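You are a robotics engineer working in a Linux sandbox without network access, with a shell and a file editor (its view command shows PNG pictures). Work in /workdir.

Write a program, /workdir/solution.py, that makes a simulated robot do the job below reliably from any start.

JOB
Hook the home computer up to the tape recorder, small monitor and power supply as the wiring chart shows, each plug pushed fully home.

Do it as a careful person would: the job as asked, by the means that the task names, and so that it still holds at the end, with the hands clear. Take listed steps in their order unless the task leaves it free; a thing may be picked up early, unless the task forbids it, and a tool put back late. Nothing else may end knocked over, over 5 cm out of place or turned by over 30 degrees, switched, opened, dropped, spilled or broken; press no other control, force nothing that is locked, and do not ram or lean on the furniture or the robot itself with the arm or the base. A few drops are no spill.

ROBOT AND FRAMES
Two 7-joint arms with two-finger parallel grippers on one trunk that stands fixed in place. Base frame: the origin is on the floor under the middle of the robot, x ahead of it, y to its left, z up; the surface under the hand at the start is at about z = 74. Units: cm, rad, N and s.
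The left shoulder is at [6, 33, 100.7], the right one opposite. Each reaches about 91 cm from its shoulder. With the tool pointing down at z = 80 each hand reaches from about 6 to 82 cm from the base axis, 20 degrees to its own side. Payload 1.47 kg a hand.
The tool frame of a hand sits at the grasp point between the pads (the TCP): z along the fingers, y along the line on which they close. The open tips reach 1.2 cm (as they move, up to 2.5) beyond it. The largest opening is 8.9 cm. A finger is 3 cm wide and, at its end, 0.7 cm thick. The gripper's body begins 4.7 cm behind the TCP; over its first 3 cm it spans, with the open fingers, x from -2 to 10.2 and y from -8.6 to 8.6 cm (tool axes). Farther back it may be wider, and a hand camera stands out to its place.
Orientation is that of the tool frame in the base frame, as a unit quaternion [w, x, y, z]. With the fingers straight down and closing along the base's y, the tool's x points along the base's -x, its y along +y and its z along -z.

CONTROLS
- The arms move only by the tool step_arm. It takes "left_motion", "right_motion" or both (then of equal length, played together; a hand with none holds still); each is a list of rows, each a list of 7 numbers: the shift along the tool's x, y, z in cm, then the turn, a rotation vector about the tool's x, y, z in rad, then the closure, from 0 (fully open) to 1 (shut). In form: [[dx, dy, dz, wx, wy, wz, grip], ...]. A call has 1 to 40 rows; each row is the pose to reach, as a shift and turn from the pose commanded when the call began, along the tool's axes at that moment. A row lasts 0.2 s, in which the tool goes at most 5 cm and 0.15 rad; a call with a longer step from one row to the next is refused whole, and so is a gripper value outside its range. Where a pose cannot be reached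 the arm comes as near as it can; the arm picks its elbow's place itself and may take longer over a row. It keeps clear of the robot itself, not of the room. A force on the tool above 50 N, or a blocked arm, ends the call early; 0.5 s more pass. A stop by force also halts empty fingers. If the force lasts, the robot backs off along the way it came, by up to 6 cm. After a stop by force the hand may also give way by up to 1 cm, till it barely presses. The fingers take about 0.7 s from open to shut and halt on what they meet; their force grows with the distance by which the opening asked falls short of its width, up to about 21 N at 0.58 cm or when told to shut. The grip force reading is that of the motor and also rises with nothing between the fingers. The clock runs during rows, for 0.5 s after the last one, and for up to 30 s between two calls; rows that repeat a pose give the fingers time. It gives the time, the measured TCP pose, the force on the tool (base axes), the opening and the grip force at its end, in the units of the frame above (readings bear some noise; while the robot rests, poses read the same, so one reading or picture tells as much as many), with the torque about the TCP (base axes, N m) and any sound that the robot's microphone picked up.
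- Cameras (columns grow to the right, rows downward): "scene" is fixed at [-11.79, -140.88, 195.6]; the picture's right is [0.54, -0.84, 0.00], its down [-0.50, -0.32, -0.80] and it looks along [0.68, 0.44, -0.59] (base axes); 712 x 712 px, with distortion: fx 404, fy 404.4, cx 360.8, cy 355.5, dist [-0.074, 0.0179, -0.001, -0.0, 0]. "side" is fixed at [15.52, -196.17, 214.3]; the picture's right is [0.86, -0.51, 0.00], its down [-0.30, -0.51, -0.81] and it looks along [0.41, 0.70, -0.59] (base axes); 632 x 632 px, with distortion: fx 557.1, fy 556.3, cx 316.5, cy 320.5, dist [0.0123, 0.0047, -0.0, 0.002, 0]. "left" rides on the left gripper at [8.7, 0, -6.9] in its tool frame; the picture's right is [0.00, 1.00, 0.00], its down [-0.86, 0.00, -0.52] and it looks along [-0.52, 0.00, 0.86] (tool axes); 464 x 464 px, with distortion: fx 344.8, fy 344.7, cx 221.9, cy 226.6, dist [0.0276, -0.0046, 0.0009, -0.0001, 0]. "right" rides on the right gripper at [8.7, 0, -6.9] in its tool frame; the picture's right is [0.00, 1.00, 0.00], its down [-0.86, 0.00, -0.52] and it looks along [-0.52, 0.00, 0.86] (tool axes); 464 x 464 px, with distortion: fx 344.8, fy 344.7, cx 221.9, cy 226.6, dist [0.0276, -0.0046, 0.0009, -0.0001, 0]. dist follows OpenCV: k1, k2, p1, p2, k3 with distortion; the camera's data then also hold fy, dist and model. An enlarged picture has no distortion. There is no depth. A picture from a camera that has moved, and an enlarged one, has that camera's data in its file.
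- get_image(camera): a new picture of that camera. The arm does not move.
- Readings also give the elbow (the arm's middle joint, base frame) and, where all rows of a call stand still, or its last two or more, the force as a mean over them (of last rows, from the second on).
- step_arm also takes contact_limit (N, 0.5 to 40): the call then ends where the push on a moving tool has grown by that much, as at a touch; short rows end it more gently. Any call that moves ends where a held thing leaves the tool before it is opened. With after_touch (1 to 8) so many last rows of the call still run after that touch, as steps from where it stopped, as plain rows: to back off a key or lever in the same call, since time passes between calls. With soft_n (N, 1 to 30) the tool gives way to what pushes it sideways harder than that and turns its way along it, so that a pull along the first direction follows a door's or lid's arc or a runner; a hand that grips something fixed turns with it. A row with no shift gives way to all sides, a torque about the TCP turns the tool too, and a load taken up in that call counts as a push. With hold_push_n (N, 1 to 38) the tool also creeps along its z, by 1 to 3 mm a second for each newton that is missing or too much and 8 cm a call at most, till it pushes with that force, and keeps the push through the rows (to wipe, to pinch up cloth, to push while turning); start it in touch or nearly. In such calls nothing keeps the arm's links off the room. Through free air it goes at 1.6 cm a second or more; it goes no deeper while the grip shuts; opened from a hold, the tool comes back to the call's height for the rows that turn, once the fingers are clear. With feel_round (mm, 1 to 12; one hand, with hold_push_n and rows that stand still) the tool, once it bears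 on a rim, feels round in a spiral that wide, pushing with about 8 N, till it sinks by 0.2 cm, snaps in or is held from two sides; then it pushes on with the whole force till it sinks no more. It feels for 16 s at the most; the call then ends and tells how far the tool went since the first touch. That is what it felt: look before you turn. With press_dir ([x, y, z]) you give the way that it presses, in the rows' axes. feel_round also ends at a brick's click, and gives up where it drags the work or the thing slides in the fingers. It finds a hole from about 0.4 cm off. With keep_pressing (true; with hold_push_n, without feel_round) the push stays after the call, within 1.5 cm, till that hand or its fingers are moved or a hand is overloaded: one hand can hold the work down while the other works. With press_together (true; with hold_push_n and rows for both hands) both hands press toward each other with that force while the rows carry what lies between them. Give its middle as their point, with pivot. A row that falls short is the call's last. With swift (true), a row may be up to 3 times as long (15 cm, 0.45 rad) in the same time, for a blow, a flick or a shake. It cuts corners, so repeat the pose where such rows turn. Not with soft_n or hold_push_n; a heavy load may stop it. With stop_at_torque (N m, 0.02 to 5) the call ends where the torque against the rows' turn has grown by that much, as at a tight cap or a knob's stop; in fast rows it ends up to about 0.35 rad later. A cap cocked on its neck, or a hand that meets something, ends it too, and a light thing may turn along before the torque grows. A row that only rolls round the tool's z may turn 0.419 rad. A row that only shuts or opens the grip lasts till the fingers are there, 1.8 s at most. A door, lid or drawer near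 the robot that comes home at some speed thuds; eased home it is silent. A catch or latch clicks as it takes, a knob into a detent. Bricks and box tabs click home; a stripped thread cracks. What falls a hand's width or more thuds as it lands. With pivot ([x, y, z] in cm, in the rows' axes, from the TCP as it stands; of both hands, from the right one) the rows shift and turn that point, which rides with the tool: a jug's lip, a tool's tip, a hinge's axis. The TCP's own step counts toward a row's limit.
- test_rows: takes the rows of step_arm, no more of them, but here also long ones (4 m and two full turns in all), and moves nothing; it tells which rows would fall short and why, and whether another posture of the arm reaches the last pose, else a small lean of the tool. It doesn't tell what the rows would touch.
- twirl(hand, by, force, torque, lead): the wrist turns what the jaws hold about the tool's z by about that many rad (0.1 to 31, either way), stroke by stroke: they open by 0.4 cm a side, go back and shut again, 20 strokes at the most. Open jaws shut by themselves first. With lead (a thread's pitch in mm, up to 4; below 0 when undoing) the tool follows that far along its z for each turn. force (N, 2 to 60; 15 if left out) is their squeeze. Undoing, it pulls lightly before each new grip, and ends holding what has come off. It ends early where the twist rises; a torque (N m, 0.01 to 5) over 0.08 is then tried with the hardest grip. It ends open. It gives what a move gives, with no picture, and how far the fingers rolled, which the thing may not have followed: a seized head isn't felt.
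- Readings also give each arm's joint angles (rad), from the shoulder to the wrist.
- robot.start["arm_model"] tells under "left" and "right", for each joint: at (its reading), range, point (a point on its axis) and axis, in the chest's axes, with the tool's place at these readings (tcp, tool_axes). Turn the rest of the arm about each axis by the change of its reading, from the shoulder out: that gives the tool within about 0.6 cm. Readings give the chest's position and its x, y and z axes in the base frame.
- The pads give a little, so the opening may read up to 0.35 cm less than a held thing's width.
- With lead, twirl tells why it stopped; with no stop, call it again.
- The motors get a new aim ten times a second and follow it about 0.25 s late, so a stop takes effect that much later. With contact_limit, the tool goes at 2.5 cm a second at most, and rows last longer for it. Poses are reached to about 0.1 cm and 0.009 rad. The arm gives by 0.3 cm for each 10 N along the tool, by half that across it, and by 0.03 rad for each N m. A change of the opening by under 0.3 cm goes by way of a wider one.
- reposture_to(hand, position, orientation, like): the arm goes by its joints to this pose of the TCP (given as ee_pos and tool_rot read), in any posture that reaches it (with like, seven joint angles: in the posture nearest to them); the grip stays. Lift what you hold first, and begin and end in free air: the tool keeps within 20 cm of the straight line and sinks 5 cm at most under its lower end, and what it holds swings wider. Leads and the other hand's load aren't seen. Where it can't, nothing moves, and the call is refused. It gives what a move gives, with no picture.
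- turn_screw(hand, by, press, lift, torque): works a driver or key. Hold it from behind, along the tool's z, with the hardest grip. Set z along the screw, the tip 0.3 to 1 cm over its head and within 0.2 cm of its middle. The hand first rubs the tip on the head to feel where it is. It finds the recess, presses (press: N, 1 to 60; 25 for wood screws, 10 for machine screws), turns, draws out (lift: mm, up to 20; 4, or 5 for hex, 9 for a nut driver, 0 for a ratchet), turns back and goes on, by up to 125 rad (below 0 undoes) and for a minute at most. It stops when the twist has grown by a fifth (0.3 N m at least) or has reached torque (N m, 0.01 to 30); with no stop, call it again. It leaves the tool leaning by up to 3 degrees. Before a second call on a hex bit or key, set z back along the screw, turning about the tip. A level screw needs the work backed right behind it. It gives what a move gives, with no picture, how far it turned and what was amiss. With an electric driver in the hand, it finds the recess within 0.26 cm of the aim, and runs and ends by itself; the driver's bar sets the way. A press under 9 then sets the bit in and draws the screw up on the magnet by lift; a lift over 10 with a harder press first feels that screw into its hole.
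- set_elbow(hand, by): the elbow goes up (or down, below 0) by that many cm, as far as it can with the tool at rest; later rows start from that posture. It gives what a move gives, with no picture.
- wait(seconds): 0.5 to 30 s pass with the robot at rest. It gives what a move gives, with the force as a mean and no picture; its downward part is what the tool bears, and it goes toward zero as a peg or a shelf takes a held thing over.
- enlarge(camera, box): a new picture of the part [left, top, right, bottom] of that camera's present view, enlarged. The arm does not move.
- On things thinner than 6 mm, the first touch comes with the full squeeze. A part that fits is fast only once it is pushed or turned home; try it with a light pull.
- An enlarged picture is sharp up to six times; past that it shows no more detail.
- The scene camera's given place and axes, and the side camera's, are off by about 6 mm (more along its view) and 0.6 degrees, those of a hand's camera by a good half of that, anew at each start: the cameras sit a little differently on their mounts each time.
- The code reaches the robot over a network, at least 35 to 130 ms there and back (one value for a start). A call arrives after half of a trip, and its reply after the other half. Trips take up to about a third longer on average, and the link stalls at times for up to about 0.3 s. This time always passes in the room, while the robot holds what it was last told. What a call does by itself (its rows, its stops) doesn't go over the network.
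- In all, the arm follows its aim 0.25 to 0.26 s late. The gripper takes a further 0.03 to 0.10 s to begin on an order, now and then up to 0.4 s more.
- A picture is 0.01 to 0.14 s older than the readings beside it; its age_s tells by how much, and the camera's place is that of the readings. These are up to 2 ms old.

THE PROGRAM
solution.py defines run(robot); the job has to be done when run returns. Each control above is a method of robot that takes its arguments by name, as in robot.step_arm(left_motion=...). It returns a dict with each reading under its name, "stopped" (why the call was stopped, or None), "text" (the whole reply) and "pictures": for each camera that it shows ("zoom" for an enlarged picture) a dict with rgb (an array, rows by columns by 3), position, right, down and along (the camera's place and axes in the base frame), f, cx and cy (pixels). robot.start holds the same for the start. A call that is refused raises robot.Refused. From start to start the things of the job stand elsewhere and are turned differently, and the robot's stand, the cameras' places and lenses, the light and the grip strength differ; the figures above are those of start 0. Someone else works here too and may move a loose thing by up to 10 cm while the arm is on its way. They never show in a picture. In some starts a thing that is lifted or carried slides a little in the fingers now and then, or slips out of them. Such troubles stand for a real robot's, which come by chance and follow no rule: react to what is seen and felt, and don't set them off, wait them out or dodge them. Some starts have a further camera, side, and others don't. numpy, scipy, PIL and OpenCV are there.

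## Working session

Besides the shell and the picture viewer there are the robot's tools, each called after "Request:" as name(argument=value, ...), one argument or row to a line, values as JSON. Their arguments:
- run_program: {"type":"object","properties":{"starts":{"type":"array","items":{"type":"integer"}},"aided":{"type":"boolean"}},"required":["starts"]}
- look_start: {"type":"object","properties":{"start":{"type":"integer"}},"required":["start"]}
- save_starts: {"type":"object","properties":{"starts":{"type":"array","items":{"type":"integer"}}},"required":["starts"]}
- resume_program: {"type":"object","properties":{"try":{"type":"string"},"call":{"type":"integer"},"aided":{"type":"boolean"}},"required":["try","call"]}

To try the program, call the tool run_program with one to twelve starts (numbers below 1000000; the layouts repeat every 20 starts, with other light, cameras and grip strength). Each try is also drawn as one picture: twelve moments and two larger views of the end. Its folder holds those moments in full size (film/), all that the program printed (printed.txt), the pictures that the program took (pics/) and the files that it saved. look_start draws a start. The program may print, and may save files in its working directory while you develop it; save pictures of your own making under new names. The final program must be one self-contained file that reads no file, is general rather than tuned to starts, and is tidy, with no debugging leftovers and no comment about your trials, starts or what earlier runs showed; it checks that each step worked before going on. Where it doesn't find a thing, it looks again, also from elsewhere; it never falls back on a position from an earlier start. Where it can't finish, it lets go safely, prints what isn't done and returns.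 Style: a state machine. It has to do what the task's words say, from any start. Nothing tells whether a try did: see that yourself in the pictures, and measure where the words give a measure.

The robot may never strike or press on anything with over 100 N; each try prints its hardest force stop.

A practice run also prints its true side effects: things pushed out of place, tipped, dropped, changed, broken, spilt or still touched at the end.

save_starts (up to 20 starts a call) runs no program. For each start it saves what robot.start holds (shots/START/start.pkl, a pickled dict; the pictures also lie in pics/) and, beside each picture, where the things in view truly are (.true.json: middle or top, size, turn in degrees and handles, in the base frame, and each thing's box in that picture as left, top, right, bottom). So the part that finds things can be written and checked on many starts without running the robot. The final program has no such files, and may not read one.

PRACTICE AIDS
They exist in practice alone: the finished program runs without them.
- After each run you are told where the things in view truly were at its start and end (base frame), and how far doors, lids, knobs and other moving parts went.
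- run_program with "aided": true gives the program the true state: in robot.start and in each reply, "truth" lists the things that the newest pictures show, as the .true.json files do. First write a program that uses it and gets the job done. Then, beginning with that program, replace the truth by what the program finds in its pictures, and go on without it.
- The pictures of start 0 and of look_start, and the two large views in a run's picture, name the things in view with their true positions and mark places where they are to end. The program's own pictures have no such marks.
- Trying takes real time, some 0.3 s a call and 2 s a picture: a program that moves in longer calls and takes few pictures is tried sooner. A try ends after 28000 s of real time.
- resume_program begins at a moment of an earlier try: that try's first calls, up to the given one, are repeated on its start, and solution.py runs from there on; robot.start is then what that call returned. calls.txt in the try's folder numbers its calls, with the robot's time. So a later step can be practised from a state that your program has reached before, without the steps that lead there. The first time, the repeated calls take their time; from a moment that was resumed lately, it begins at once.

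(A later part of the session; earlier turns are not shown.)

Request:
run_program(
  starts=[1,2],
  aided=true,
)

```text
start 1: the program ran to its end; ended at 356 s after 223 calls; force stops 0; side effects: none; picture: runs/009_start1/film.png
truly, at the start (base frame, cm): white lead middle [38.6, 30.4, 74.3]; white plug middle [47.9, 34.2, 74.6], turned -104.0 degrees; white plug middle [45.0, 22.6, 74.6], turned -104.0 degrees; red lead middle [32.6, 21.9, 74.2]; red plug middle [37.8, 36.1, 74.6], turned -71.0 degrees; red plug middle [45.4, 13.8, 74.6], turned -71.0 degrees; yellow lead middle [33.5, -6.4, 74.3]; yellow plug middle [45.6, 7.4, 74.6], turned -99.0 degrees; yellow plug middle [40.9, -23.3, 74.6], turned -99.0 degrees; black lead middle [45.7, -9.1, 74.4]; black plug middle [49.3, -0.4, 74.6], turned -87.0 degrees; power supply middle [68.9, -11.6, 78.5], turned -87.0 degrees; small monitor middle [67.1, -28.6, 84.5], turned -93.0 degrees; tape recorder middle [69.1, 35.8, 77.3], turned -88.0 degrees; home computer middle [68.3, 10.4, 77.5], turned -89.0 degrees
truly, at the end (base frame, cm): white lead middle [49.3, 26.7, 76.1]; white plug middle [57.3, 32.9, 77.0], turned -89.0 degrees; white plug middle [57.2, 20.6, 77.0], turned -89.0 degrees; red lead middle [48.4, 26.2, 75.4]; red plug middle [57.2, 38.9, 77.0], turned -89.0 degrees; red plug middle [57.4, 13.6, 77.0], turned -89.0 degrees; yellow lead middle [46.1, -7.1, 75.5]; yellow plug middle [57.3, 6.6, 77.0], turned -91.0 degrees; yellow plug middle [55.8, -21.8, 77.0], turned -92.0 degrees; black lead middle [45.7, -9.1, 74.4]; black plug middle [49.3, -0.4, 74.6], turned -87.0 degrees; power supply middle [68.9, -11.6, 78.5], turned -87.0 degrees; tape recorder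 middle [69.2, 36.0, 77.3], turned -89.0 degrees; small monitor middle [67.2, -28.6, 84.5], turned -93.0 degrees; home computer middle [68.9, 10.3, 77.5], turned -89.0 degrees
28] F [-19.4   1.6   2.4] w 1.44/28  
RELEASE yellow/monitor/VIDEO call 207 t 336 rt 812
   #208 step r 2 p [ 54.54 -21.8   79.32] F [-2.2  0.4  2.6] w 1.44/28  
   #209 step r 4 p [ 54.52 -21.85  79.3 ] F [ 0.4 -0.1  0.4] w 2.47/0  
   #210 step r 6 p [ 53.86 -21.79  84.31] F [ 0.  -0.3 -0.4] w 2.47/0  
VERIFY yellow/monitor/VIDEO call 210 t 340 rt 821
   v054   track ['[ 56.84 -28.03  74.  ] -2.7 (err [0.12 0.02 0.  ] 0.3)']
   v055   refit 0.8s [ 57.05 -21.86  76.94] -1.8 (err [-0.15 -0.01 -0.06] 0.2) m 0.48 shift [ 0.22  0.18 -0.06] pitch -0.3 roll -3
   seated [-0.08  0.18 -0.06]
The yellow plug is in the monitor's VIDEO socket.
   TRUE gap [array([0.16, 0.22, 0.  ])] snap True
CHOOSE yellow/monitor/VIDEO call 212 t 340 rt 824
SURVEY red/computer/MIC call 212 t 340 rt 824
   #213 repo l [-1.1 -1.2  0.7  2.6  0.8  1.5  2.4] p [34.75 33.33 99.99] F [-0.1 -0.4 -0.1] w 2.51/0  
   #214 step l 4 p [34.75 33.38 99.97] F [-0.6  0.3 -0.1] w 8.86/0  
   calib left True [-0.04 -0.12  0.05]
   v056   v057   v058   devices 3.4s rec [58.56 35.99 74.  ] 0.8 (err [0.11 0.18 0.  ] -0.2) q0.55; com [58.88 10.53 74.  ] 1.3 (err [0.24 0.4  0.  ] 0.3) q0.45; mon [ 56.84 -28.03  74.  ] -2.7 (err [0.12 0.02 0.  ] 0.3) q0.55
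   wall 50.59402990316621
   plugs 1.8s black [50.24 -0.38 74.6 ] 2.5 (err [-0.46 -0.03  0.  ] -0.5) q2.07
   plugs 1.8s red 
   #218 step r 5 p [ 50.94 -21.8   90.04] F [ 0.3  0.5 -0.7] w 2.47/0  
   #219 repo r [ 0.4 -0.4  0.4  2.3 -0.   1.  -2.3] p [ 34.87  -4.46 100.03] F [-0.6  0.1  0.6] w 2.47/0  
   #220 step r 4 p [ 34.89  -4.48 100.02] F [-0.2 -0.3  0.9] w 8.89/0  
   calib right True [0.04 0.26 0.22]
   v059   v060   v061   devices 1.4s rec [58.56 35.99 74.  ] 0.8 (err [0.11 0.18 0.  ] -0.2) q0.55; com [75.35 13.44 74.  ] 0.8 (err [16.76  3.03  0.  ] -0.2) q0.47; mon [ 56.65 -27.93  74.  ] -2.7 (err [-0.07  0.12  0.  ] 0.3) q0.40
   wall 50.59402990316621
   plugs 2.6s black [50.26 -0.34 74.6 ] 2.2 (err [-0.44  0.01  0.  ] -0.8) q2.01; [71.95 -2.66 74.6 ] -88.8 (err [21.1  -3.44  0.  ] -91.8) q0.82
   plugs 2.6s red [61.12 15.09 74.6 ] -0.4 (err [ 2.54  1.43 -2.4 ] -1.4) q1.70
CHOOSE red/computer/MIC call 223 t 356 rt 859
   plan 6.5s ('left', array([ 20., -12.,   0.]), (2.7666666666666666, 0.35), -42, True)
APPROACH red/computer/MIC call 223 t 356 rt 866
DEV ABORT
FINISH red/computer/MIC call 223 t 356 rt 866
Not done: the red plug into the computer's MIC socket.
Not done: the black plug into the computer's POWER socket.
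END calls 223 rt 866

start 2: the program ran to its end; ended at 329 s after 166 calls; force stops 0; side effects: none; picture: runs/009_start2/film.png
truly, at the start (base frame, cm): white lead middle [30.2, 29.8, 74.4]; white plug middle [39.4, 33.4, 74.6], turned -105.0 degrees; white plug middle [36.8, 22.4, 74.6], turned -103.0 degrees; red lead middle [30.3, 29.7, 74.4]; red plug middle [40.0, 41.0, 74.6], turned -92.0 degrees; red plug middle [39.5, 18.7, 74.6], turned -82.0 degrees; yellow lead middle [25.1, -7.1, 74.3]; yellow plug middle [37.9, 6.0, 74.6], turned -102.0 degrees; yellow plug middle [31.6, -24.3, 74.6], turned -102.0 degrees; black lead middle [37.4, -8.0, 74.4]; black plug middle [41.4, 0.5, 74.6], turned -90.0 degrees; small monitor middle [55.3, -28.2, 84.5], turned -88.0 degrees; power supply middle [60.5, -11.5, 78.5], turned -90.0 degrees; home computer middle [59.8, 10.0, 77.5], turned -90.0 degrees; tape recorder middle [59.3, 34.5, 77.3], turned -90.0 degrees
truly, at the end (base frame, cm): white lead middle [30.2, 29.8, 74.4]; white plug middle [39.4, 33.4, 74.6], turned -105.0 degrees; white plug middle [36.8, 22.4, 74.6], turned -103.0 degrees; red lead middle [30.3, 29.7, 74.4]; red plug middle [40.0, 41.0, 74.6], turned -92.0 degrees; red plug middle [39.5, 18.7, 74.6], turned -82.0 degrees; yellow lead middle [25.1, -7.1, 74.3]; yellow plug middle [37.9, 6.0, 74.6], turned -102.0 degrees; yellow plug middle [31.6, -24.3, 74.6], turned -102.0 degrees; black lead middle [37.4, -8.0, 74.4]; black plug middle [41.4, 0.5, 74.6], turned -90.0 degrees; small monitor middle [55.3, -28.2, 84.5], turned -88.0 degrees; power supply middle [60.5, -11.5, 78.5], turned -90.0 degrees; tape recorder middle [59.3, 34.5, 77.3], turned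 -90.0 degrees; home computer middle [59.8, 10.0, 77.5], turned -90.0 degrees
[39.15  5.78 74.6 ] -11.7 (err [-0.13  0.05  0.  ] 0.3) q1.71; [ 32.81 -24.59  74.6 ] -11.2 (err [-0.15 -0.03  0.  ] 0.8) q1.69
   route left [ 32.    34.02 100.  ] None
   route left [ 32.    33.02 108.  ] None
   #159 repo r [ 1.7 -0.3 -0.6  2.2 -0.4  1.1 -1.9] p [32.05  1.96 99.93] F [-0.5 -0.1 -0.3] w 8.87/0  
   calib right True [-0.16 -0.13 -0.05]
   v116   v117   v118   devices 2.9s com [49.33 10.02 74.  ] 0.1 (err [-0.22  0.02  0.  ] 0.1) q0.53; mon [ 44.93 -28.58  74.  ] 2.3 (err [ 0.13 -0.02  0.  ] 0.3) q0.47
   wall None
   plugs 3.5s black [42.49  0.48 74.6 ] 0.3 (err [-0.31 -0.02  0.  ] 0.3) q2.03; [73.56 34.35 74.6 ] -165.3 (err [30.76 33.85  0.  ] -165.3) q0.80
   plugs 3.5s red [40.34 18.82 74.6 ] 7.7 (err [-0.35  0.01  0.  ] -0.3) q1.83
   plugs 3.5s white [77.02 42.02 74.6 ] -130.1 (err [32.91 18.06  0.  ] -115.1) q1.14; [68.73 37.45 74.6 ] 178.0 (err [26.08 11.5   0.  ] -167.0) q1.09
   plugs 3.5s yellow [39.03  5.74 74.6 ] -13.8 (err [-0.25 -0.02  0.  ] -1.8) q1.75; [ 32.81 -24.59  74.6 ] -11.2 (err [-0.15 -0.03  0.  ] 0.8) q1.69
   #163 repo r [ 1.4 -1.  -0.6  2.6 -0.7  1.3 -2. ] p [ 31.99 -17.89 100.02] F [-0.7 -0.1 -0.5] w 8.87/0  
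   calib right True [-0.16 -0.17 -0.06]
   v119   v120   v121   devices 2.2s com [49.39 10.03 74.  ] 0.2 (err [-0.16  0.03  0.  ] 0.2) q0.48; mon [ 44.92 -28.53  74.  ] 2.2 (err [0.12 0.03 0.  ] 0.2) q0.54
   wall None
   plugs 1.5s black [42.45  0.43 74.6 ] -0.4 (err [-0.35 -0.07  0.  ] -0.4) q2.00; [73.56 34.35 74.6 ] -165.3 (err [30.76 33.85  0.  ] -165.3) q0.80
   plugs 1.5s red [40.34 18.82 74.6 ] 7.7 (err [-0.35  0.01  0.  ] -0.3) q1.83
   plugs 1.5s white [77.02 42.02 74.6 ] -130.1 (err [32.91 18.06  0.  ] -115.1) q1.14; [68.73 37.45 74.6 ] 178.0 (err [26.08 11.5   0.  ] -167.0) q1.09
   plugs 1.5s yellow [39.03  5.74 74.6 ] -13.8 (err [-0.25 -0.02  0.  ] -1.8) q1.75; [ 32.76 -24.65  74.6 ] -12.4 (err [-0.19 -0.1   0.  ] -0.4) q1.18
CHOOSE white/computer/EAR call 166 t 328 rt 738
SURVEY white/computer/EAR call 166 t 328 rt 738
DEV ABORT
FINISH white/computer/EAR call 166 t 328 rt 738
Not done: the white plug into the recorder's EAR socket.
Not done: the white plug into the computer's EAR socket.
Not done: the red plug into the recorder's MIC socket.
Not done: the red plug into the computer's MIC socket.
Not done: the yellow plug into the computer's VIDEO socket.
Not done: the yellow plug into the monitor's VIDEO socket.
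Not done: the black plug into the computer's POWER socket.
END calls 166 rt 738
```

```bash
cd /workdir; ls; ls runs; wc -l src/*.py dev/footer.py; cat mk.sh
```

```text
dev
final.py
mk.sh
pics
runs
shots
solution.py
src
start0
view
002_start2
003_start6
004_start6
005_start6
006_start6
007_start17
008_start0
009_start1
009_start2
   48 src/00_head.py
   67 src/10_geometry.py
   82 src/20_arm.py
  129 src/30_views.py
   86 src/40_shapes.py
  215 src/50_finding.py
  117 src/60_hand.py
  136 src/70_scene.py
  163 src/80_planning.py
  377 src/90_job.py
   92 dev/footer.py
 1512 total
#!/bin/bash
cd /workdir
python3 - "$@" <<'PY'
import glob,sys
s='\n\n\n'.join(open(f).read().strip('\n') for f in sorted(glob.glob('src/*.py')))+'\n'
open('final.py','w').write(s)
if 'final' not in sys.argv: s+=open('dev/footer.py').read()
open('solution.py','w').write(s)
compile(s,'solution.py','exec'); print(len(s.split('\n')),'lines')
PY
```

```bash
cd /workdir; cat src/00_head.py src/10_geometry.py src/20_arm.py
```

```text
"""Wires the home computer to the tape recorder, the monitor and the power supply.

The hand cameras find the devices and the plugs by fitting their outlines to the pictures. Each plug
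is gripped from above and behind, shown to the camera together with its socket, and pushed in by
small corrected steps till it snaps home. Units are cm, rad and N.
"""
import itertools
from collections import Counter, namedtuple
from enum import Enum, auto

import cv2
import numpy as np
from numpy import radians
from numpy.linalg import norm
from scipy.spatial.transform import Rotation

# The wiring chart, in the order of the work: the power goes in last.
Link = namedtuple("Link", "colour device label")
CHART = [Link("white", "recorder", "EAR"), Link("white", "computer", "EAR"),
         Link("red", "recorder", "MIC"), Link("red", "computer", "MIC"),
         Link("yellow", "computer", "VIDEO"), Link("yellow", "monitor", "VIDEO"),
         Link("black", "computer", "POWER")]

# The devices: width, depth and height, and how far left of the front's middle each socket lies.
DEVICES = {"recorder": (14.0, 21.5, 6.0), "computer": (30.0, 20.5, 6.0), "monitor": (21.0, 21.0, 21.0)}
SOCKETS = {"recorder": {"MIC": 3.0, "EAR": -3.0},
           "computer": {"EAR": 10.5, "MIC": 3.5, "VIDEO": -3.5, "POWER": -10.5},
           "monitor": {"VIDEO": 6.0}}
SOCKET_HEIGHT = 3.0
RING_RADIUS = 0.75

# The plugs: length and radius of each pin; place and radius of the rims of the body and the boot.
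PINS = {"white": (1.4, 0.175), "red": (1.4, 0.175), "yellow": (1.0, 0.225), "black": (1.0, 0.275)}
BODY = [(0.0, 0.71), (-2.35, 0.71), (-2.85, 0.5)]
BOOT = [(-2.75, 0.42), (-3.8, 0.28)]
AXIS_HEIGHT = 0.6

# The robot.
ROUGH_TABLE_HEIGHT = 74.0
WORK_AREA = ((15.0, -50.0), (85.0, 65.0))
FULL_OPENING = 8.87
FINGER_REACH = 2.5
FINGER_HALF_WIDTH = 1.5
FOREARM_OFFSET = 8.0
LINK_RADIUS = 6.0
LOWEST_ELBOW = 108.0


# --------------------------------------------------------------------------- geometry

UP = np.array([0.0, 0.0, 1.0])
FINGERS_DOWN = np.diag([-1.0, 1.0, -1.0])


def turn(vector):
    """Rotation matrix of a rotation vector."""
    return cv2.Rodrigues(np.asarray(vector, float))[0]


def turn_vector(matrix):
    return Rotation.from_matrix(matrix).as_rotvec()


def attitude(yaw=0.0, pitch=0.0, roll=0.0):
    """Axes whose x heads along yaw, is raised by pitch and has the frame rolled about it."""
    return turn([0, 0, yaw]) @ turn([0, -pitch, 0]) @ turn([roll, 0, 0])


def heading(yaw):
    return np.array([np.cos(yaw), np.sin(yaw), 0.0])


def wrap(angle):
    return (angle + np.pi) % (2 * np.pi) - np.pi


class Pose:
    """A place and a set of axes (the columns of R)."""

    def __init__(self, p, R):
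        self.p, self.R = np.array(p, float), np.array(R, float)

    def __matmul__(self, other):
        return Pose(self.apply(other.p), self.R @ other.R)

    def apply(self, points):
        return np.asarray(points, float) @ self.R.T + self.p

    def inverse(self):
        return Pose(-self.R.T @ self.p, self.R.T)

    def shifted(self, by):
        return Pose(self.p + by, self.R)

    def line_to(self, goal, stride, swing=0.12):
        """Evenly spaced poses up to goal, at most stride (cm) and swing (rad) apart."""
        spin = turn_vector(self.R.T @ goal.R)
        n = int(max(1, np.ceil(norm(goal.p - self.p) / stride), np.ceil(norm(spin) / swing)))
        return [Pose(self.p + (goal.p - self.p) * k / n, self.R @ turn(spin * k / n))
                for k in range(1, n + 1)]

    @property
    def yaw(self):
        return np.arctan2(self.R[1, 0], self.R[0, 0])

    @property
    def pitch(self):
        return np.arcsin(np.clip(self.R[2, 0], -1, 1))


def tool_pose(p, tilt, yaw=0.0, roll=0.0):
    """Fingers down, their tips swung forward by tilt, the camera on the near side."""
    return Pose(p, attitude(yaw, 0.0, roll) @ attitude(pitch=tilt) @ FINGERS_DOWN)


# --------------------------------------------------------------------------- arm model

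class ArmModel:
    """Kinematics of one arm, to foresee its joint limits and where its links will be."""

    def __init__(self, model, chest, side):
        self.side = side
        self.zero = np.array(model["at"])
        self.limits = np.array(model["range"])
        self.points = chest.apply(model["point"])
        axes = np.array(model["axis"]) @ chest.R.T
        self.axes = axes / norm(axes, axis=1, keepdims=True)
        self.tool = chest @ Pose(model["tcp"], np.array(model["tool_axes"]).T)

    def frames(self, joints):
        """A point on each joint's axis, the axes, and the tool's pose."""
        points, axes = np.empty((7, 3)), np.empty((7, 3))
        R, p = np.eye(3), np.zeros(3)
        for i in range(7):
            points[i], axes[i] = R @ self.points[i] + p, R @ self.axes[i]
            R = R @ turn(self.axes[i] * (joints[i] - self.zero[i]))
            p = points[i] - R @ self.points[i]
        return points, axes, Pose(p, R) @ self.tool

    @staticmethod
    def lean(points):
        """Angle of the elbow out of the upright plane through shoulder and wrist, left positive."""
        reach, elbow = points[4] - points[0], points[3] - points[0]
        left = np.cross(UP, reach)
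        return np.arctan2(elbow @ left * norm(reach), elbow @ np.cross(reach, left))

    def _linearise(self, joints, goal):
        points, axes, tool = self.frames(joints)
        jacobian = np.vstack([np.cross(axes, tool.p - points).T / 100, axes.T])
        miss = np.r_[(goal.p - tool.p) / 100, cv2.Rodrigues(goal.R @ tool.R.T)[0].ravel()]
        return jacobian, miss, points, axes

    def solve(self, goal, lean):
        """Joint angles that reach goal with the elbow at this lean, or None."""
        inward = -self.side * np.sign(lean)
        joints = np.array([-0.9 * inward, -0.6, 0.9 * inward, 2.3, 0.6 * inward, 0.8, 2.8 * inward])
        for _ in range(40):
            jacobian, miss, points, axes = self._linearise(joints, goal)
            now, slope = self.lean(points), np.zeros(7)
            for i in range(4):
                moved = points.copy()
                moved[i + 1:] += 1e-4 * np.cross(axes[i], points[i + 1:] - points[i])
                slope[i] = wrap(self.lean(moved) - now) / 1e-4
            jacobian, miss = np.vstack([jacobian, 0.3 * slope]), np.r_[miss, 0.3 * wrap(lean - now)]
            if norm(miss) < 2e-4:
                return wrap(joints - self.limits.mean(1)) + self.limits.mean(1)
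            step = np.linalg.solve(jacobian.T @ jacobian + 1e-5 * np.eye(7), jacobian.T @ miss)
            joints += step * min(1.0, 0.4 / np.abs(step).max())
        return None

    def follow(self, joints, goals):
        """The postures passed on straight lines through goals with least joint motion, or None."""
        postures, here = [np.array(joints, float)], self.frames(joints)[2]
        for goal in goals:
            for pose in here.line_to(goal, 2.5):
                joints = postures[-1].copy()
                for _ in range(3):
                    jacobian, miss = self._linearise(joints, pose)[:2]
                    joints += jacobian.T @ np.linalg.solve(jacobian @ jacobian.T + 1e-5 * np.eye(6), miss)
                if norm(miss) > 0.01:
                    return None
                postures.append(joints)
            here = goal
        return postures

    def spare(self, joints):
        """How far a posture is from the joints' limits: 1 is ample, 0 is at a limit."""
        left = np.minimum(joints - self.limits[:, 0], self.limits[:, 1] - joints)
        return min(np.delete(left, 3).min() / 0.4, (self.limits[3, 1] - joints[3]) / 0.25, (joints[3] - 0.6) / 0.5)

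    def links(self, joints):
        """Points along the middle of the arm from the elbow to the wrist, and the tool's pose."""
        points, axes, tool = self.frames(joints)
        forearm = points[3] + self.side * (FOREARM_OFFSET * axes[3] - np.outer([0, 10, 20], axes[4]))
        return np.vstack([points[3], forearm, points[4]]), tool
```

```bash
cd /workdir; cat src/30_views.py src/40_shapes.py
```

```text
# --------------------------------------------------------------------------- pictures

def pick(image, pixels):
    """The image's values at these (column, row) places; zero outside it."""
    grid = pixels.reshape(-1, pixels.shape[-2], 2).astype(np.float32)
    return cv2.remap(image, grid, None, cv2.INTER_LINEAR).reshape(pixels.shape[:-1] + image.shape[2:])


class View:
    """A picture, freed of distortion and held as log colours, with the camera that took it."""

    def __init__(self, picture):
        self.camera = Pose(picture["position"], np.array([picture[k] for k in ("right", "down", "along")]).T)
        self.focal, self.centre = picture["f"], np.array([picture["cx"], picture["cy"]])
        rgb = np.asarray(picture["rgb"], np.float32)
        if "dist" in picture:
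            given, ideal = (np.array([[self.focal, 0, self.centre[0]], [0, fy, self.centre[1]], [0, 0, 1]])
                            for fy in (picture.get("fy", self.focal), self.focal))
            maps = cv2.initUndistortRectifyMap(given, np.array(picture["dist"], float), None, ideal,
                                               rgb.shape[1::-1], cv2.CV_32FC1)
            rgb = cv2.remap(rgb, *maps, cv2.INTER_CUBIC, borderMode=cv2.BORDER_REPLICATE)
        self.colours = np.log(np.maximum(rgb, 0) + 10)
        self.clear = np.ones(rgb.shape[:2], np.float32)
        self._slopes = {}

    def project(self, points):
        seen = (np.asarray(points, float) - self.camera.p) @ self.camera.R
        return self.focal * seen[..., :2] / np.maximum(seen[..., 2:], 0.1) + self.centre

    def at_height(self, pixels, z):
        """Where the rays through these pixels meet the level plane at z."""
        flat = (np.asarray(pixels, float) - self.centre) / self.focal
        rays = np.concatenate([flat, np.ones_like(flat[..., :1])], -1) @ self.camera.R.T
        return self.camera.p + rays * (z - self.camera.p[2]) / np.minimum(rays[..., 2:], -1e-3)

    def scale(self, point):
        """Pixels to the centimetre at this point."""
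        return self.focal / max((point - self.camera.p) @ self.camera.R[:, 2], 1.0)

    def colour_at(self, points):
        return pick(self.colours, self.project(points))

    def shows(self, points):
        return pick(self.clear, self.project(points)) > 0.99

    def cover(self, corners):
        """Mark as hidden what lies behind the convex body with these corners."""
        hull = cv2.convexHull(np.round(self.project(corners)).astype(np.int32))
        cv2.fillConvexPoly(self.clear, hull, 0.0)

    def edge_strength(self, points, directions, blur):
        """From 0 to 1: how plainly an edge runs through each point in its direction."""
        sigma = max(0.7, round(blur, 1))
        if sigma not in self._slopes:
            smooth = cv2.GaussianBlur(self.colours, (0, 0), sigma)
            self._slopes[sigma] = [cv2.Sobel(smooth, cv2.CV_32F, dx, 1 - dx) * (sigma + 0.5) / 8 for dx in (1, 0)]
        pixels = self.project(points)
        way = self.project(points + 0.01 * directions) - pixels
        way /= norm(way, axis=-1, keepdims=True) + 1e-9
        sx, sy = (pick(slope, pixels) for slope in self._slopes[sigma])
        across = norm(sx * way[..., 1:] - sy * way[..., :1], axis=-1)
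        along = norm(sx * way[..., :1] + sy * way[..., 1:], axis=-1)
        strength = np.maximum(across - along, 0)
        return strength / (strength + 0.25)


def line(a, b, spacing, weight=1.0):
    """Points of an outline along a straight edge, as rows of place, direction and weight."""
    a, b = np.array(a, float), np.array(b, float)
    n = max(2, int(norm(b - a) / spacing))
    places = a + np.outer((np.arange(n) + 0.5) / n, b - a)
    return np.c_[places, np.tile((b - a) / norm(b - a), (n, 1)), np.full(n, weight)]


def arc(centre, u, v, angles, weight=1.0):
    """Points of an outline along a circle with the radii u and v."""
    cos, sin = np.cos(angles)[:, None], np.sin(angles)[:, None]
    u, v = np.array(u, float), np.array(v, float)
    return np.c_[centre + cos * u + sin * v, (cos * v - sin * u) / norm(u), np.full(len(angles), weight)]


def box(low, high):
    return np.array(list(itertools.product(*zip(low, high))), float)


def fit(views, outline, guess, spread, blurs):
    """The pose near guess at which an outline lies best on the edges in the views, and how well.

    outline(eye) gives the edges seen from a place in the thing's own frame. spread is the leeway in
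    x, y, z, yaw, pitch and roll, and blurs (cm) lead the search from coarse to fine.
    """
    spread = np.array(spread, float)
    free = np.flatnonzero(spread)
    random = np.random.default_rng(0)

    def poses(trials):
        values = np.zeros((len(trials), 6))
        values[:, free] = trials * spread[free]
        turns = Rotation.from_euler("ZYX", values[:, 3:] * [1, -1, 1]).as_matrix()
        return guess.apply(values[:, :3]), guess.R @ turns

    def match(trials, parts, blur):
        places, axes = poses(trials)
        total, weight = np.zeros(len(trials)), 1e-9
        for view, edges in parts:
            points = places[:, None] + edges[:, :3] @ axes.transpose(0, 2, 1)
            directions = edges[:, 3:6] @ axes.transpose(0, 2, 1)
            total += view.edge_strength(points, directions, blur * view.scale(guess.p)) @ edges[:, 6]
            weight += edges[:, 6].sum()
        return total / weight

    mean, scatter, pose, parts = np.zeros(len(free)), np.eye(len(free)), guess, []
    for blur in blurs:
        parts = [(view, outline(pose.inverse().apply(view.camera.p))) for view in views]
        parts = [(view, edges[view.shows(pose.apply(edges[:, :3]))]) for view, edges in parts]
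        parts = [(view, edges) for view, edges in parts if len(edges) >= 8]
        if not parts:
            return guess, 0.0
        for _ in range(2 + len(free)):
            trials = random.multivariate_normal(mean, scatter, 60 + 40 * len(free))
            merit = match(trials, parts, blur) - 0.004 * (trials ** 2).sum(1)
            best = trials[np.argsort(-merit)[:len(trials) // 8]]
            scatter = (best - mean).T @ (best - mean) / len(best) + 1e-5 * np.eye(len(free))
            mean = best.mean(0)
        scatter *= 3
        pose = Pose(*(value[0] for value in poses(mean[None])))
    return pose, float(match(mean[None], parts, blurs[-1])[0])


# --------------------------------------------------------------------------- shapes

def finger_outline(_eye):
    """The tips of the fully open fingers, in the tool's frame."""
    return np.vstack([part for side in (1, -1) for part in (
        line([1.5, side * 5.26, -0.45], [1.5, side * 5.26, 0.95], 0.15),
        line([1.5, side * 5.16, 1.05], [1.5, side * 4.66, 1.05], 0.06),
        line([1.2, side * 4.46, 1.0], [-1.1, side * 4.46, 1.0], 0.25),
        line([-1.38, side * 4.46, 0.6], [-1.38, side * 4.46, -1.6], 0.2))])


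def plug_outline(colour, eye, with_pin=True):
    """A plug seen from eye. Its frame lies in the front of its six-sided body, x along the pin."""
    angles = radians(np.arange(0, 420, 60))
    front, shoulder, rear = (np.c_[np.full(7, x), radius * np.cos(angles), radius * np.sin(angles)] for x, radius in BODY)
    flank, taper = (np.sum(np.cross(b - a, np.roll(a, -1, 0) - a) * (eye - a), 1)[:6] > 0
                    for a, b in ((front, shoulder), (shoulder, rear)))
    parts = []
    for k in range(6):
        for a, b, faces, spacing in ((front, shoulder, flank, 0.25), (shoulder, rear, taper, 0.1)):
            if faces[k - 1] or faces[k]:
                parts.append(line(a[k], b[k], spacing, 0.5 if faces[k - 1] and faces[k] else 1.0))
        for rim, shown in ((front, flank[k] or eye[0] > 0), (shoulder, flank[k] != taper[k]), (rear, flank[k] and taper[k])):
            if shown:
                parts.append(line(rim[k], rim[k + 1], 0.1))
    side = np.cross([1, 0, 0], eye)
    side /= norm(side)
    top = np.cross(side, [1, 0, 0])
    parts += [line(*([x, 0, 0] + radius * out for x, radius in BOOT), 0.15) for out in (side, -side)]
    parts += [arc([x, 0, 0], radius * side, radius * top, radians(np.arange(15, 180, 25)), 0.7) for x, radius in BOOT]
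    if with_pin:
        length, radius = PINS[colour]
        tip = np.array([length - radius, 0, 0])
        ahead = np.cross(eye - tip, side)
        pin = np.vstack([line(radius * out, tip + radius * out, 0.15) for out in (side, -side)]
                        + [arc(tip, radius * side, radius * ahead / norm(ahead), radians(np.arange(10, 180, 20)))])
        over_body = pin[:, :3] + (eye - pin[:, :3]) * (pin[:, :1] / np.maximum(pin[:, :1] - eye[0], 0.1))
        parts.append(pin[over_body @ top > 0.68])
    return np.vstack(parts)


def ring_outline(pin_radius):
    """The hole and the collar of a socket, in the socket's frame."""
    return np.vstack([arc(np.zeros(3), [0, radius, 0], [0, 0, radius], radians(np.arange(0, 360, 12)))
                      for radius in (pin_radius + 0.045, RING_RADIUS)])


def face_outline(name, filled=()):
    """A device's front. Its frame lies on the table under the middle of the front, x inward."""
    width, _, height = DEVICES[name]
    side, low, high = width / 2 - 0.1, 0.4, height - 0.35
    parts = [line([0, -side + 0.5, z], [0, side - 0.5, z], 0.6) for z in (low, high)]
    parts += [line([0.1, y, low + 0.4], [0.1, y, high - 0.3], 0.4) for y in (-side, side)]
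    if name == "monitor":
        corners = [[0, y, z] for y, z in ((-8.9, 6.5), (8.9, 6.5), (8.9, 19.6), (-8.9, 19.6))]
        parts += [line(corners[k - 1], corners[k], 0.6) for k in range(4)]
    for label, y in SOCKETS[name].items():
        if label not in filled:
            parts += [arc([0, y, SOCKET_HEIGHT], [0, radius, 0], [0, 0, radius], np.arange(8) * np.pi / 4)
                      for radius in (0.27, RING_RADIUS)]
    return np.vstack(parts)


def finger_corners(opening):
    """For each finger, the corners of two bodies that enclose it and its linkage, in the tool's frame."""
    tip = 2.6 - 1.4 * (opening / FULL_OPENING) ** 3
    inner = opening / 2 - 0.15
    return [np.vstack(body) * [1, side, 1] for side in (1, -1) for body in (
        [box([-1.6, inner, tip - 4.5], [1.6, inner + 1.3, tip])],
        [box([-1.6, inner, tip - 4.5], [1.6, inner + 2.0, tip - 2.8]), box([-1.6, 1.5, -5], [1.6, inner + 5, -4])])]


def fingertips(opening):
    """The outer corners of the fingers' ends, in the tool's frame."""
    return box([-FINGER_HALF_WIDTH, -opening / 2 - 0.8, FINGER_REACH], [FINGER_HALF_WIDTH, opening / 2 + 0.8, FINGER_REACH])


def gripper_hull(opening):
    """Points on the outside of the gripper, in the tool's frame: fingers, knuckles, body, camera."""
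    finger, knuckle = opening / 2 + 0.8, 5.3 + 0.37 * opening
    bodies = [([-1.5, -finger, -1.0], [1.5, finger, FINGER_REACH]), ([-1.5, -knuckle, -7.7], [1.5, knuckle, -3.5]),
              ([-2.5, -5.3, -15.0], [2.5, 5.3, -7.7]), ([-5.5, -2.5, -12.5], [-3.2, 2.5, -8.3]),
              ([2.5, -2.5, -10.0], [10.2, 2.5, -4.7])]
    return np.vstack([list(itertools.product(*np.linspace(low, high, 3).T)) for low, high in bodies])
```

```bash
cd /workdir; cat src/50_finding.py src/60_hand.py
```

```text
# --------------------------------------------------------------------------- finding things in pictures

Sighting = namedtuple("Sighting", "pose quality")
GRIP_LEEWAY = [0.12, 0.12, 0, 0.05, 0.03, 0.1]


def same_plug(one, other):
    return norm(one.apply([-1.4, 0, 0]) - other.apply([-1.4, 0, 0])) < 1.3


def ring_marks(view, places, clear_within=1.0):
    """For each place: how much it looks like a dark hole in an even collar, and the collar's colour."""
    angles = np.arange(12) * np.pi / 6
    around = np.c_[np.zeros(12), np.cos(angles), np.sin(angles)]
    hole = view.colour_at(places[:, None] + 0.07 * around[::3]).mean((1, 2))
    collar = view.colour_at(places[:, None] + 0.5 * around)
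    light = collar.mean(2)
    shown = view.shows(places[:, None] + clear_within * around[::3]).all(1)
    return shown * (light.mean(1) - 2.5 * light.std(1) - hole), collar.mean(1)


def ring_places(view, table):
    """Places at the sockets' height that look like a free socket, the likeliest first."""
    light, pixels = view.colours.mean(2), []
    for sigma in (1.0, 2.0, 4.0):
        smooth = cv2.GaussianBlur(light, (0, 0), sigma)
        pits = (smooth == cv2.erode(smooth, np.ones((5, 5)))) & (cv2.GaussianBlur(light, (0, 0), 2 * sigma) > smooth + 0.02)
        pixels.append(np.argwhere(pits)[:, ::-1])
    pixels = np.vstack(pixels)
    if not len(pixels):
        return []
    places = view.at_height(pixels, table + SOCKET_HEIGHT)
    within = ((places[:, :2] > WORK_AREA[0]) & (places[:, :2] < WORK_AREA[1])).all(1)
    marks, kept = ring_marks(view, places)[0] * within, []
    for k in np.argsort(-marks)[:40]:
        if marks[k] > 0.03 and all(norm(places[k] - other) > 0.6 for other in kept):
            kept.append(places[k])
    return kept


def device_around(view, ring):
    """Which device a socket belongs to, by the tones around it."""
    collar = ring_marks(view, ring[None])[1][0]
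    face = np.median(view.colour_at(ring + [[0, y, z] for y in (-1.5, -1.1, 1.1, 1.5) for z in (-0.5, 0.3)]), 0)
    above = np.median(view.colour_at(ring + [[0, y, z] for y in (-2, -1, 0, 1) for z in (3.9, 4.4)]), 0)
    if face.mean() < collar.mean() - 0.35:
        return "recorder"
    return "computer" if above.mean() > face.mean() else "monitor"


def device_candidates(views, name, table, filled):
    """Poses at which a device may stand that shows a free socket in one of the views, with their match."""
    edges, guesses = face_outline(name, filled), []
    axes = np.array([attitude(yaw) for yaw in radians(np.arange(-40, 41, 2.5))])
    for ring in (ring for view in views for ring in ring_places(view, table) if device_around(view, ring) == name):
        for y in (y for label, y in SOCKETS[name].items() if label not in filled):
            places = ring - axes @ [0, y, SOCKET_HEIGHT]
            points, ways = places[:, None] + edges[:, :3] @ axes.transpose(0, 2, 1), edges[:, 3:6] @ axes.transpose(0, 2, 1)
            total, count = 0.0, 30.0
            for view in views:
                shown = view.shows(points)
                total = total + (view.edge_strength(points, ways, round(0.15 * view.scale(ring))) * shown).sum(1)
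                count = count + shown.sum(1)
            k = np.argmax(total / count)
            guesses.append(((total / count)[k], Pose(places[k], axes[k])))
    guesses.sort(key=lambda guess: -guess[0])
    return [track_device(views, name, pose, filled) for _, pose in guesses[:3]]


def track_device(views, name, guess, filled):
    return fit(views, lambda eye: face_outline(name, filled), guess, [0.25, 0.25, 0, 0.03, 0, 0], [0.15, 0.06])


class TopView:
    """The free part of the table as seen straight from above, resampled from a view."""
    STEP = 0.125

    def __init__(self, view, z, is_free):
        height, width = view.clear.shape
        reach = view.at_height([[0, 0], [width, 0], [0, height], [width, height]], z)[:, :2]
        self.low, high = np.maximum(reach.min(0), WORK_AREA[0]), np.minimum(reach.max(0), WORK_AREA[1])
        xs, ys = (np.arange(a, max(a + 8, b), self.STEP) for a, b in zip(self.low, high))
        self.view = view
        self.points = np.stack([*np.meshgrid(xs, ys, indexing="ij"), np.full((len(xs), len(ys)), z)], -1)
        shown = view.shows(self.points)
        self.free = shown & is_free(self.points)
        colours = view.colour_at(self.points)
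        cast = np.median(colours[self.free], 0) if self.free.any() else 0.0
        self.tones = np.where(shown[..., None], colours - cast, 0).astype(np.float32)
        light, disc = self.tones.mean(-1), cv2.getStructuringElement(cv2.MORPH_ELLIPSE, (21, 21))
        self.ground = ((cv2.medianBlur(np.clip(light * 60 + 128.5, 0, 255).astype(np.uint8), 41) - 128.0) / 60).astype(np.float32)
        self.lighter = light - np.maximum(self.ground, cv2.morphologyEx(light, cv2.MORPH_OPEN, disc))
        self.darker = np.minimum(self.ground, cv2.morphologyEx(light, cv2.MORPH_CLOSE, disc)) - light

    def evidence(self, colour):
        """From 0 to 1: how much each spot has a lead's colour."""
        red, green, blue = np.moveaxis(self.tones, -1, 0)
        plain = np.clip((0.45 - np.ptp(self.tones, axis=-1)) / 0.15, 0, 1)
        measure = {"red": (red - green - 0.4) / 0.25, "yellow": (green - blue - 0.4) / 0.25,
                   "white": (self.lighter - 0.04) / 0.1 * plain,
                   "black": (self.darker - 0.3) / 0.3 * plain}[colour]
        evidence = (np.clip(measure, 0, 1) * self.free).astype(np.float32)
        return cv2.morphologyEx(evidence, cv2.MORPH_CLOSE, cv2.getStructuringElement(cv2.MORPH_ELLIPSE, (7, 7)))

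    def plug_likeness(self, evidence, middles, yaws):
        """How much each place shows a full body with nothing beside or ahead of it and a lead behind."""
        ahead, left = np.c_[np.cos(yaws), np.sin(yaws)], np.c_[-np.sin(yaws), np.cos(yaws)]
        slant = (middles - self.view.camera.p)[:, :2] / (self.view.camera.p[2] - middles[:, 2:])
        wider = np.hypot(1, (slant * left).sum(1))[:, None]
        longer = 0.6 * np.abs((slant * ahead).sum(1))[:, None]

        def patch(x_range, y_range, end=0, image=evidence):
            xs, ys = (grid.ravel() for grid in np.meshgrid(np.linspace(*x_range, 5), np.linspace(*y_range, 5)))
            spots = middles[:, None, :2] + (xs + end * longer)[..., None] * ahead[:, None] \
                + (ys * wider)[..., None] * left[:, None]
            return pick(image, (spots - self.low)[..., ::-1] / self.STEP).reshape(-1, 5, 5)

        body = [patch(xs, (-0.4, 0.4)) for xs in ((0.4, 1.2), (-1.2, -0.4))]
        body += [patch((-1, 1), (0.3 * side, 0.5 * side)) for side in (1, -1)]
        around = [patch(xs, (near * side, (near + 0.3) * side), end).mean((1, 2)) for side in (1, -1)
                  for xs, near, end in (((1.7, 2.4), 0.5, 1), ((-1, 1), 1.0, 0), ((-2.8, -1.9), 0.65, -1))]
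        around.append(patch((3.1, 4.3), (-0.5, 0.5)).max(1).mean(1))
        lead = patch((-4.3, -2.2), (-0.4, 0.4)).max(1).mean(1)
        step = np.abs(np.subtract(*(patch((-1, 1), (1.3 * side, 2.0 * side), image=self.ground).mean((1, 2)) for side in (1, -1))))
        return np.min([part.mean((1, 2)) for part in body], 0) - 0.3 * np.max(around, 0) \
            - np.mean(around, 0) - 0.4 * (1 - lead) - 1.5 * np.maximum(step - 0.08, 0)

    def plugs(self, colour):
        """The plugs of one colour that lie here, the plainest first."""
        evidence = self.evidence(colour)
        blobs, found = cv2.GaussianBlur(evidence, (0, 0), 0.55 / self.STEP), []
        steps = np.arange(-0.6, 0.7, 0.15)
        trials = np.array(list(itertools.product(steps, steps, [0], radians(np.arange(-180, 180, 10)))))
        for _ in range(8):
            peak = np.unravel_index(np.argmax(blobs), blobs.shape)
            if blobs[peak] < 0.4:
                break
            middles = self.points[peak] + trials[:, :3]
            likeness = self.plug_likeness(evidence, middles, trials[:, 3])
            blobs[norm(self.points - self.points[peak], axis=-1) < 1.5] = 0
            k = np.argmax(likeness)
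            guess = Pose(middles[k] + 1.3 * heading(trials[k, 3]), attitude(trials[k, 3]))
            if likeness[k] > 0.2 and self.shows_plug(guess):
                pose, match = fit_plug(self.view, colour, guess, [0.25, 0.12, 0, 0.1, 0, 0], [0.12, 0.05])
                if match > 0.2:
                    found.append(Sighting(pose, likeness[k] + 2 * match))
        found.sort(key=lambda seen: -seen.quality)
        return [seen for k, seen in enumerate(found) if not any(same_plug(seen.pose, other.pose) for other in found[:k])]

    def shows_plug(self, pose):
        return self.view.shows(pose.apply([[x, 0, 0] for x in (2, 0, -2.8, -5)])).all()


def fit_plug(view, colour, guess, spread, blurs, with_pin=True):
    return fit([view], lambda eye: plug_outline(colour, eye, with_pin), guess, spread, blurs)


def find_wall(view, recorder):
    """Where the wall stands that the table ends at, to the left of the recorder, or None."""
    xs, ys = recorder.p[0] + np.arange(-12, 12, 0.5), recorder.p[1] + np.arange(9, 30, 0.1)
    points = np.stack([*np.meshgrid(xs, ys), np.full((len(ys), len(xs)), recorder.p[2])], -1)
    shown = view.shows(points)
    strength = view.edge_strength(points, np.array([1.0, 0, 0]), 1.0)
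    steady = np.array([np.percentile(row[seen], 35) if seen.sum() > 16 else 0 for row, seen in zip(strength, shown)])
    if steady.max() < 0.1:
        return None
    return ys[np.argmax(steady > 0.6 * steady.max())] + 1.2


def refit_plug(view, colour, guess, spread, rolls=(0,), with_pin=True):
    """A close fit from several starts, since shadows and the plug's own edges make false matches."""
    starts = [guess @ Pose([x, 0, 0], attitude(roll=radians(roll))) for x in (-0.35, 0, 0.35) for roll in rolls]
    fits = [fit_plug(view, colour, start, spread, [0.04, 0.02], with_pin) for start in starts]
    return max(fits, key=lambda found: found[1])


def gripped_plug(view, colour, guess, table):
    """The pose of a plug just gripped on the table. The squeeze may have rolled, turned and tipped it."""
    pose, match = refit_plug(view, colour, guess, GRIP_LEEWAY, (-24, -12, 0, 12, 24))
    angles = radians(np.arange(0, 360, 60))
    corners = pose.apply([[x, radius * np.cos(a), radius * np.sin(a)] for x, radius in BODY for a in angles])
    middle = pose.apply([-1.4, 0, 0])
    return pose.shifted(view.at_height(view.project(middle), middle[2] + table - corners[:, 2].min()) - middle), match


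def has_slid(view, colour, expected):
    """Whether a held plug shows plainly elsewhere than it is expected."""
    unmoved = fit_plug(view, colour, expected, np.array(GRIP_LEEWAY) / 5, [0.02])[1]
    pose, match = refit_plug(view, colour, expected, GRIP_LEEWAY)
    ends = [[0, 0, 0], [-2.8, 0, 0]]
    return match < 0.2 or (match > unmoved + 0.04 and norm(pose.apply(ends) - expected.apply(ends), axis=1).max() > 0.16)


def find_socket(view, socket, colour):
    """The place of the free socket for this colour's pin near where it is expected, or None."""
    spots = socket.apply([[x, y, 0] for x in np.arange(-1.2, 1.3, 0.08) for y in np.arange(-0.8, 0.85, 0.08)])
    marks = ring_marks(view, spots, 0.3)[0]
    if marks.max() < 0.1:
        return None
    guess = Pose(spots[marks > 0.8 * marks.max()].mean(0), socket.R)
    fits = {radius: fit([view], lambda eye: ring_outline(radius), guess, [0.1, 0.06, 0, 0, 0, 0], [0.04, 0.015])
            for radius in {radius for _, radius in PINS.values()}}
    radius = max(fits, key=lambda radius: fits[radius][1])
    pose, match = fits[radius]
    return pose.p if radius == PINS[colour][1] and match > 0.25 else None


def seated_plug(view, socket, colour):
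    """The pose of the plug that sticks in a socket, home or not, or None."""
    spots = socket.apply([[x, y, 0] for x in np.arange(-0.4, 0.5, 0.1) for y in np.arange(-0.4, 0.5, 0.1)])
    if ring_marks(view, spots, 0.3)[0].max() > 0.25:
        return None
    pose, match = refit_plug(view, colour, socket.shifted(-0.3 * socket.R[:, 0]), [0.15, 0.12, 0, 0.02, 0, 0.1],
                             (-20, 0, 20), with_pin=False)
    return pose if match > 0.17 else None
# --------------------------------------------------------------------------- the hands

class Hand:
    """One arm with its gripper and its camera. All hands share the robot's latest readings."""

    def __init__(self, robot, name, readings):
        self.robot, self.name, self.readings = robot, name, readings
        self.side = 1 if name == "left" else -1
        chest = Pose(readings["chest position"], np.array(readings["chest axes"]).T)
        self.arm = ArmModel(readings["arm_model"][name], chest, self.side)
        self.aim, self.closure = self.pose, 0.0
        self.mount_error = Pose(np.zeros(3), np.eye(3))
        self.lens = self._raw_view(readings["pictures"][name])

    @property
    def pose(self):
        w, x, y, z = self.readings[f"{self.name}_tool_rot"]
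        return Pose(self.readings[f"{self.name}_ee_pos"], Rotation.from_quat([x, y, z, w]).as_matrix())

    @property
    def force(self):
        return np.array(self.readings[f"{self.name}_ft_force"])

    @property
    def joints(self):
        return np.array(self.readings[f"{self.name}_joint angles"])

    @property
    def opening(self):
        return self.readings[f"{self.name}_grip_width"]

    def move(self, *goals, stride=3.0, rest=0, guard=None):
        """Go through goals in straight lines; guard (N) stops at a touch. Tells whether it got there."""
        poses = [self.aim]
        for goal in goals or [self.aim]:
            poses += poses[-1].line_to(goal, stride)
        poses = poses[1:] + poses[-1:] * rest
        options = {} if guard is None else {"contact_limit": guard}
        for first in range(0, len(poses), 40):
            part, back = poses[first:first + 40], self.aim.inverse()
            rows = [[*map(float, step.p), *map(float, turn_vector(step.R)), self.closure]
                    for step in (back @ pose for pose in part)]
            self.readings.update(self.robot.step_arm(**{f"{self.name}_motion": rows}, **options))
            self.aim, load = part[-1], norm(self.force)
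            if self.readings["stopped"] or norm(self.pose.p - self.aim.p) > 0.5 + 0.07 * load \
                    or norm(turn_vector(self.pose.R.T @ self.aim.R)) > 0.04 + 0.003 * load:
                self.aim = self.pose
                return False
        return True

    def set_opening(self, opening):
        self.closure = float(np.clip(1 - opening / FULL_OPENING, 0, 1))
        self.move(rest=3)

    def corrected(self, goal, gain=1.0):
        """The aim that takes up the difference between goal and where the tool has come to rest."""
        spin = turn_vector(goal.R @ self.pose.R.T)
        return Pose(self.aim.p + gain * (goal.p - self.pose.p), turn(0.7 * gain * spin) @ self.aim.R)

    def settle(self, goal, tolerance):
        for _ in range(3):
            if norm(goal.p - self.pose.p) < tolerance:
                break
            self.move(self.corrected(goal, 0.8), rest=1)

    def swing(self, goal, joints):
        """Go by the joints to goal, in this posture. Tells whether it got there."""
        x, y, z, w = map(float, Rotation.from_matrix(goal.R).as_quat())
        try:
            self.readings.update(self.robot.reposture_to(
                hand=self.name, position=goal.p.tolist(), orientation=[w, x, y, z], like=joints.tolist()))
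        except self.robot.Refused:
            return False
        arrived = not self.readings["stopped"] and norm(self.pose.p - goal.p) < 0.5
        self.aim = goal if arrived else self.pose
        return arrived

    def _raw_view(self, picture):
        """The picture with its camera in the tool's frame, at the place that the robot gives."""
        view = View(picture)
        view.camera = self.pose.inverse() @ view.camera
        return view

    def view(self, picture):
        """The picture with its camera at the true place, and the fingers marked as hiding the rest."""
        view = self._raw_view(picture)
        view.camera = self.mount_error @ view.camera
        for corners in finger_corners(self.opening):
            view.cover(corners)
        view.camera = self.pose @ view.camera
        return view

    def calibrate(self, picture):
        """Find how the camera sits on its mount from where it shows the open fingertips."""
        views = [self.lens, self._raw_view(picture)]
        seen, match = fit(views, finger_outline, Pose(np.zeros(3), np.eye(3)),
                          [0.25, 0.25, 0.3, 0.005, 0.005, 0.005], [0.2, 0.08, 0.03])
        if match > 0.45:
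            self.mount_error = seen.inverse()
        return match > 0.45

    def picture(self):
        return self.robot.get_image(camera=self.name)["pictures"][self.name]

    def look(self):
        return self.view(self.picture())

    def zoom(self, point, radius):
        """An enlarged view of what lies within radius of point."""
        point = (self.pose @ self.mount_error).inverse().apply(point)
        size = self.lens.clear.shape[0] - 1
        half = int(np.clip(radius * self.lens.scale(point), size / 12, size / 2))
        column, row = (int(np.clip(value, half, size - half)) for value in self.lens.project(point))
        reply = self.robot.enlarge(camera=self.name, box=[column - half, row - half, column + half, row + half])
        return self.view(reply["pictures"]["zoom"])
```

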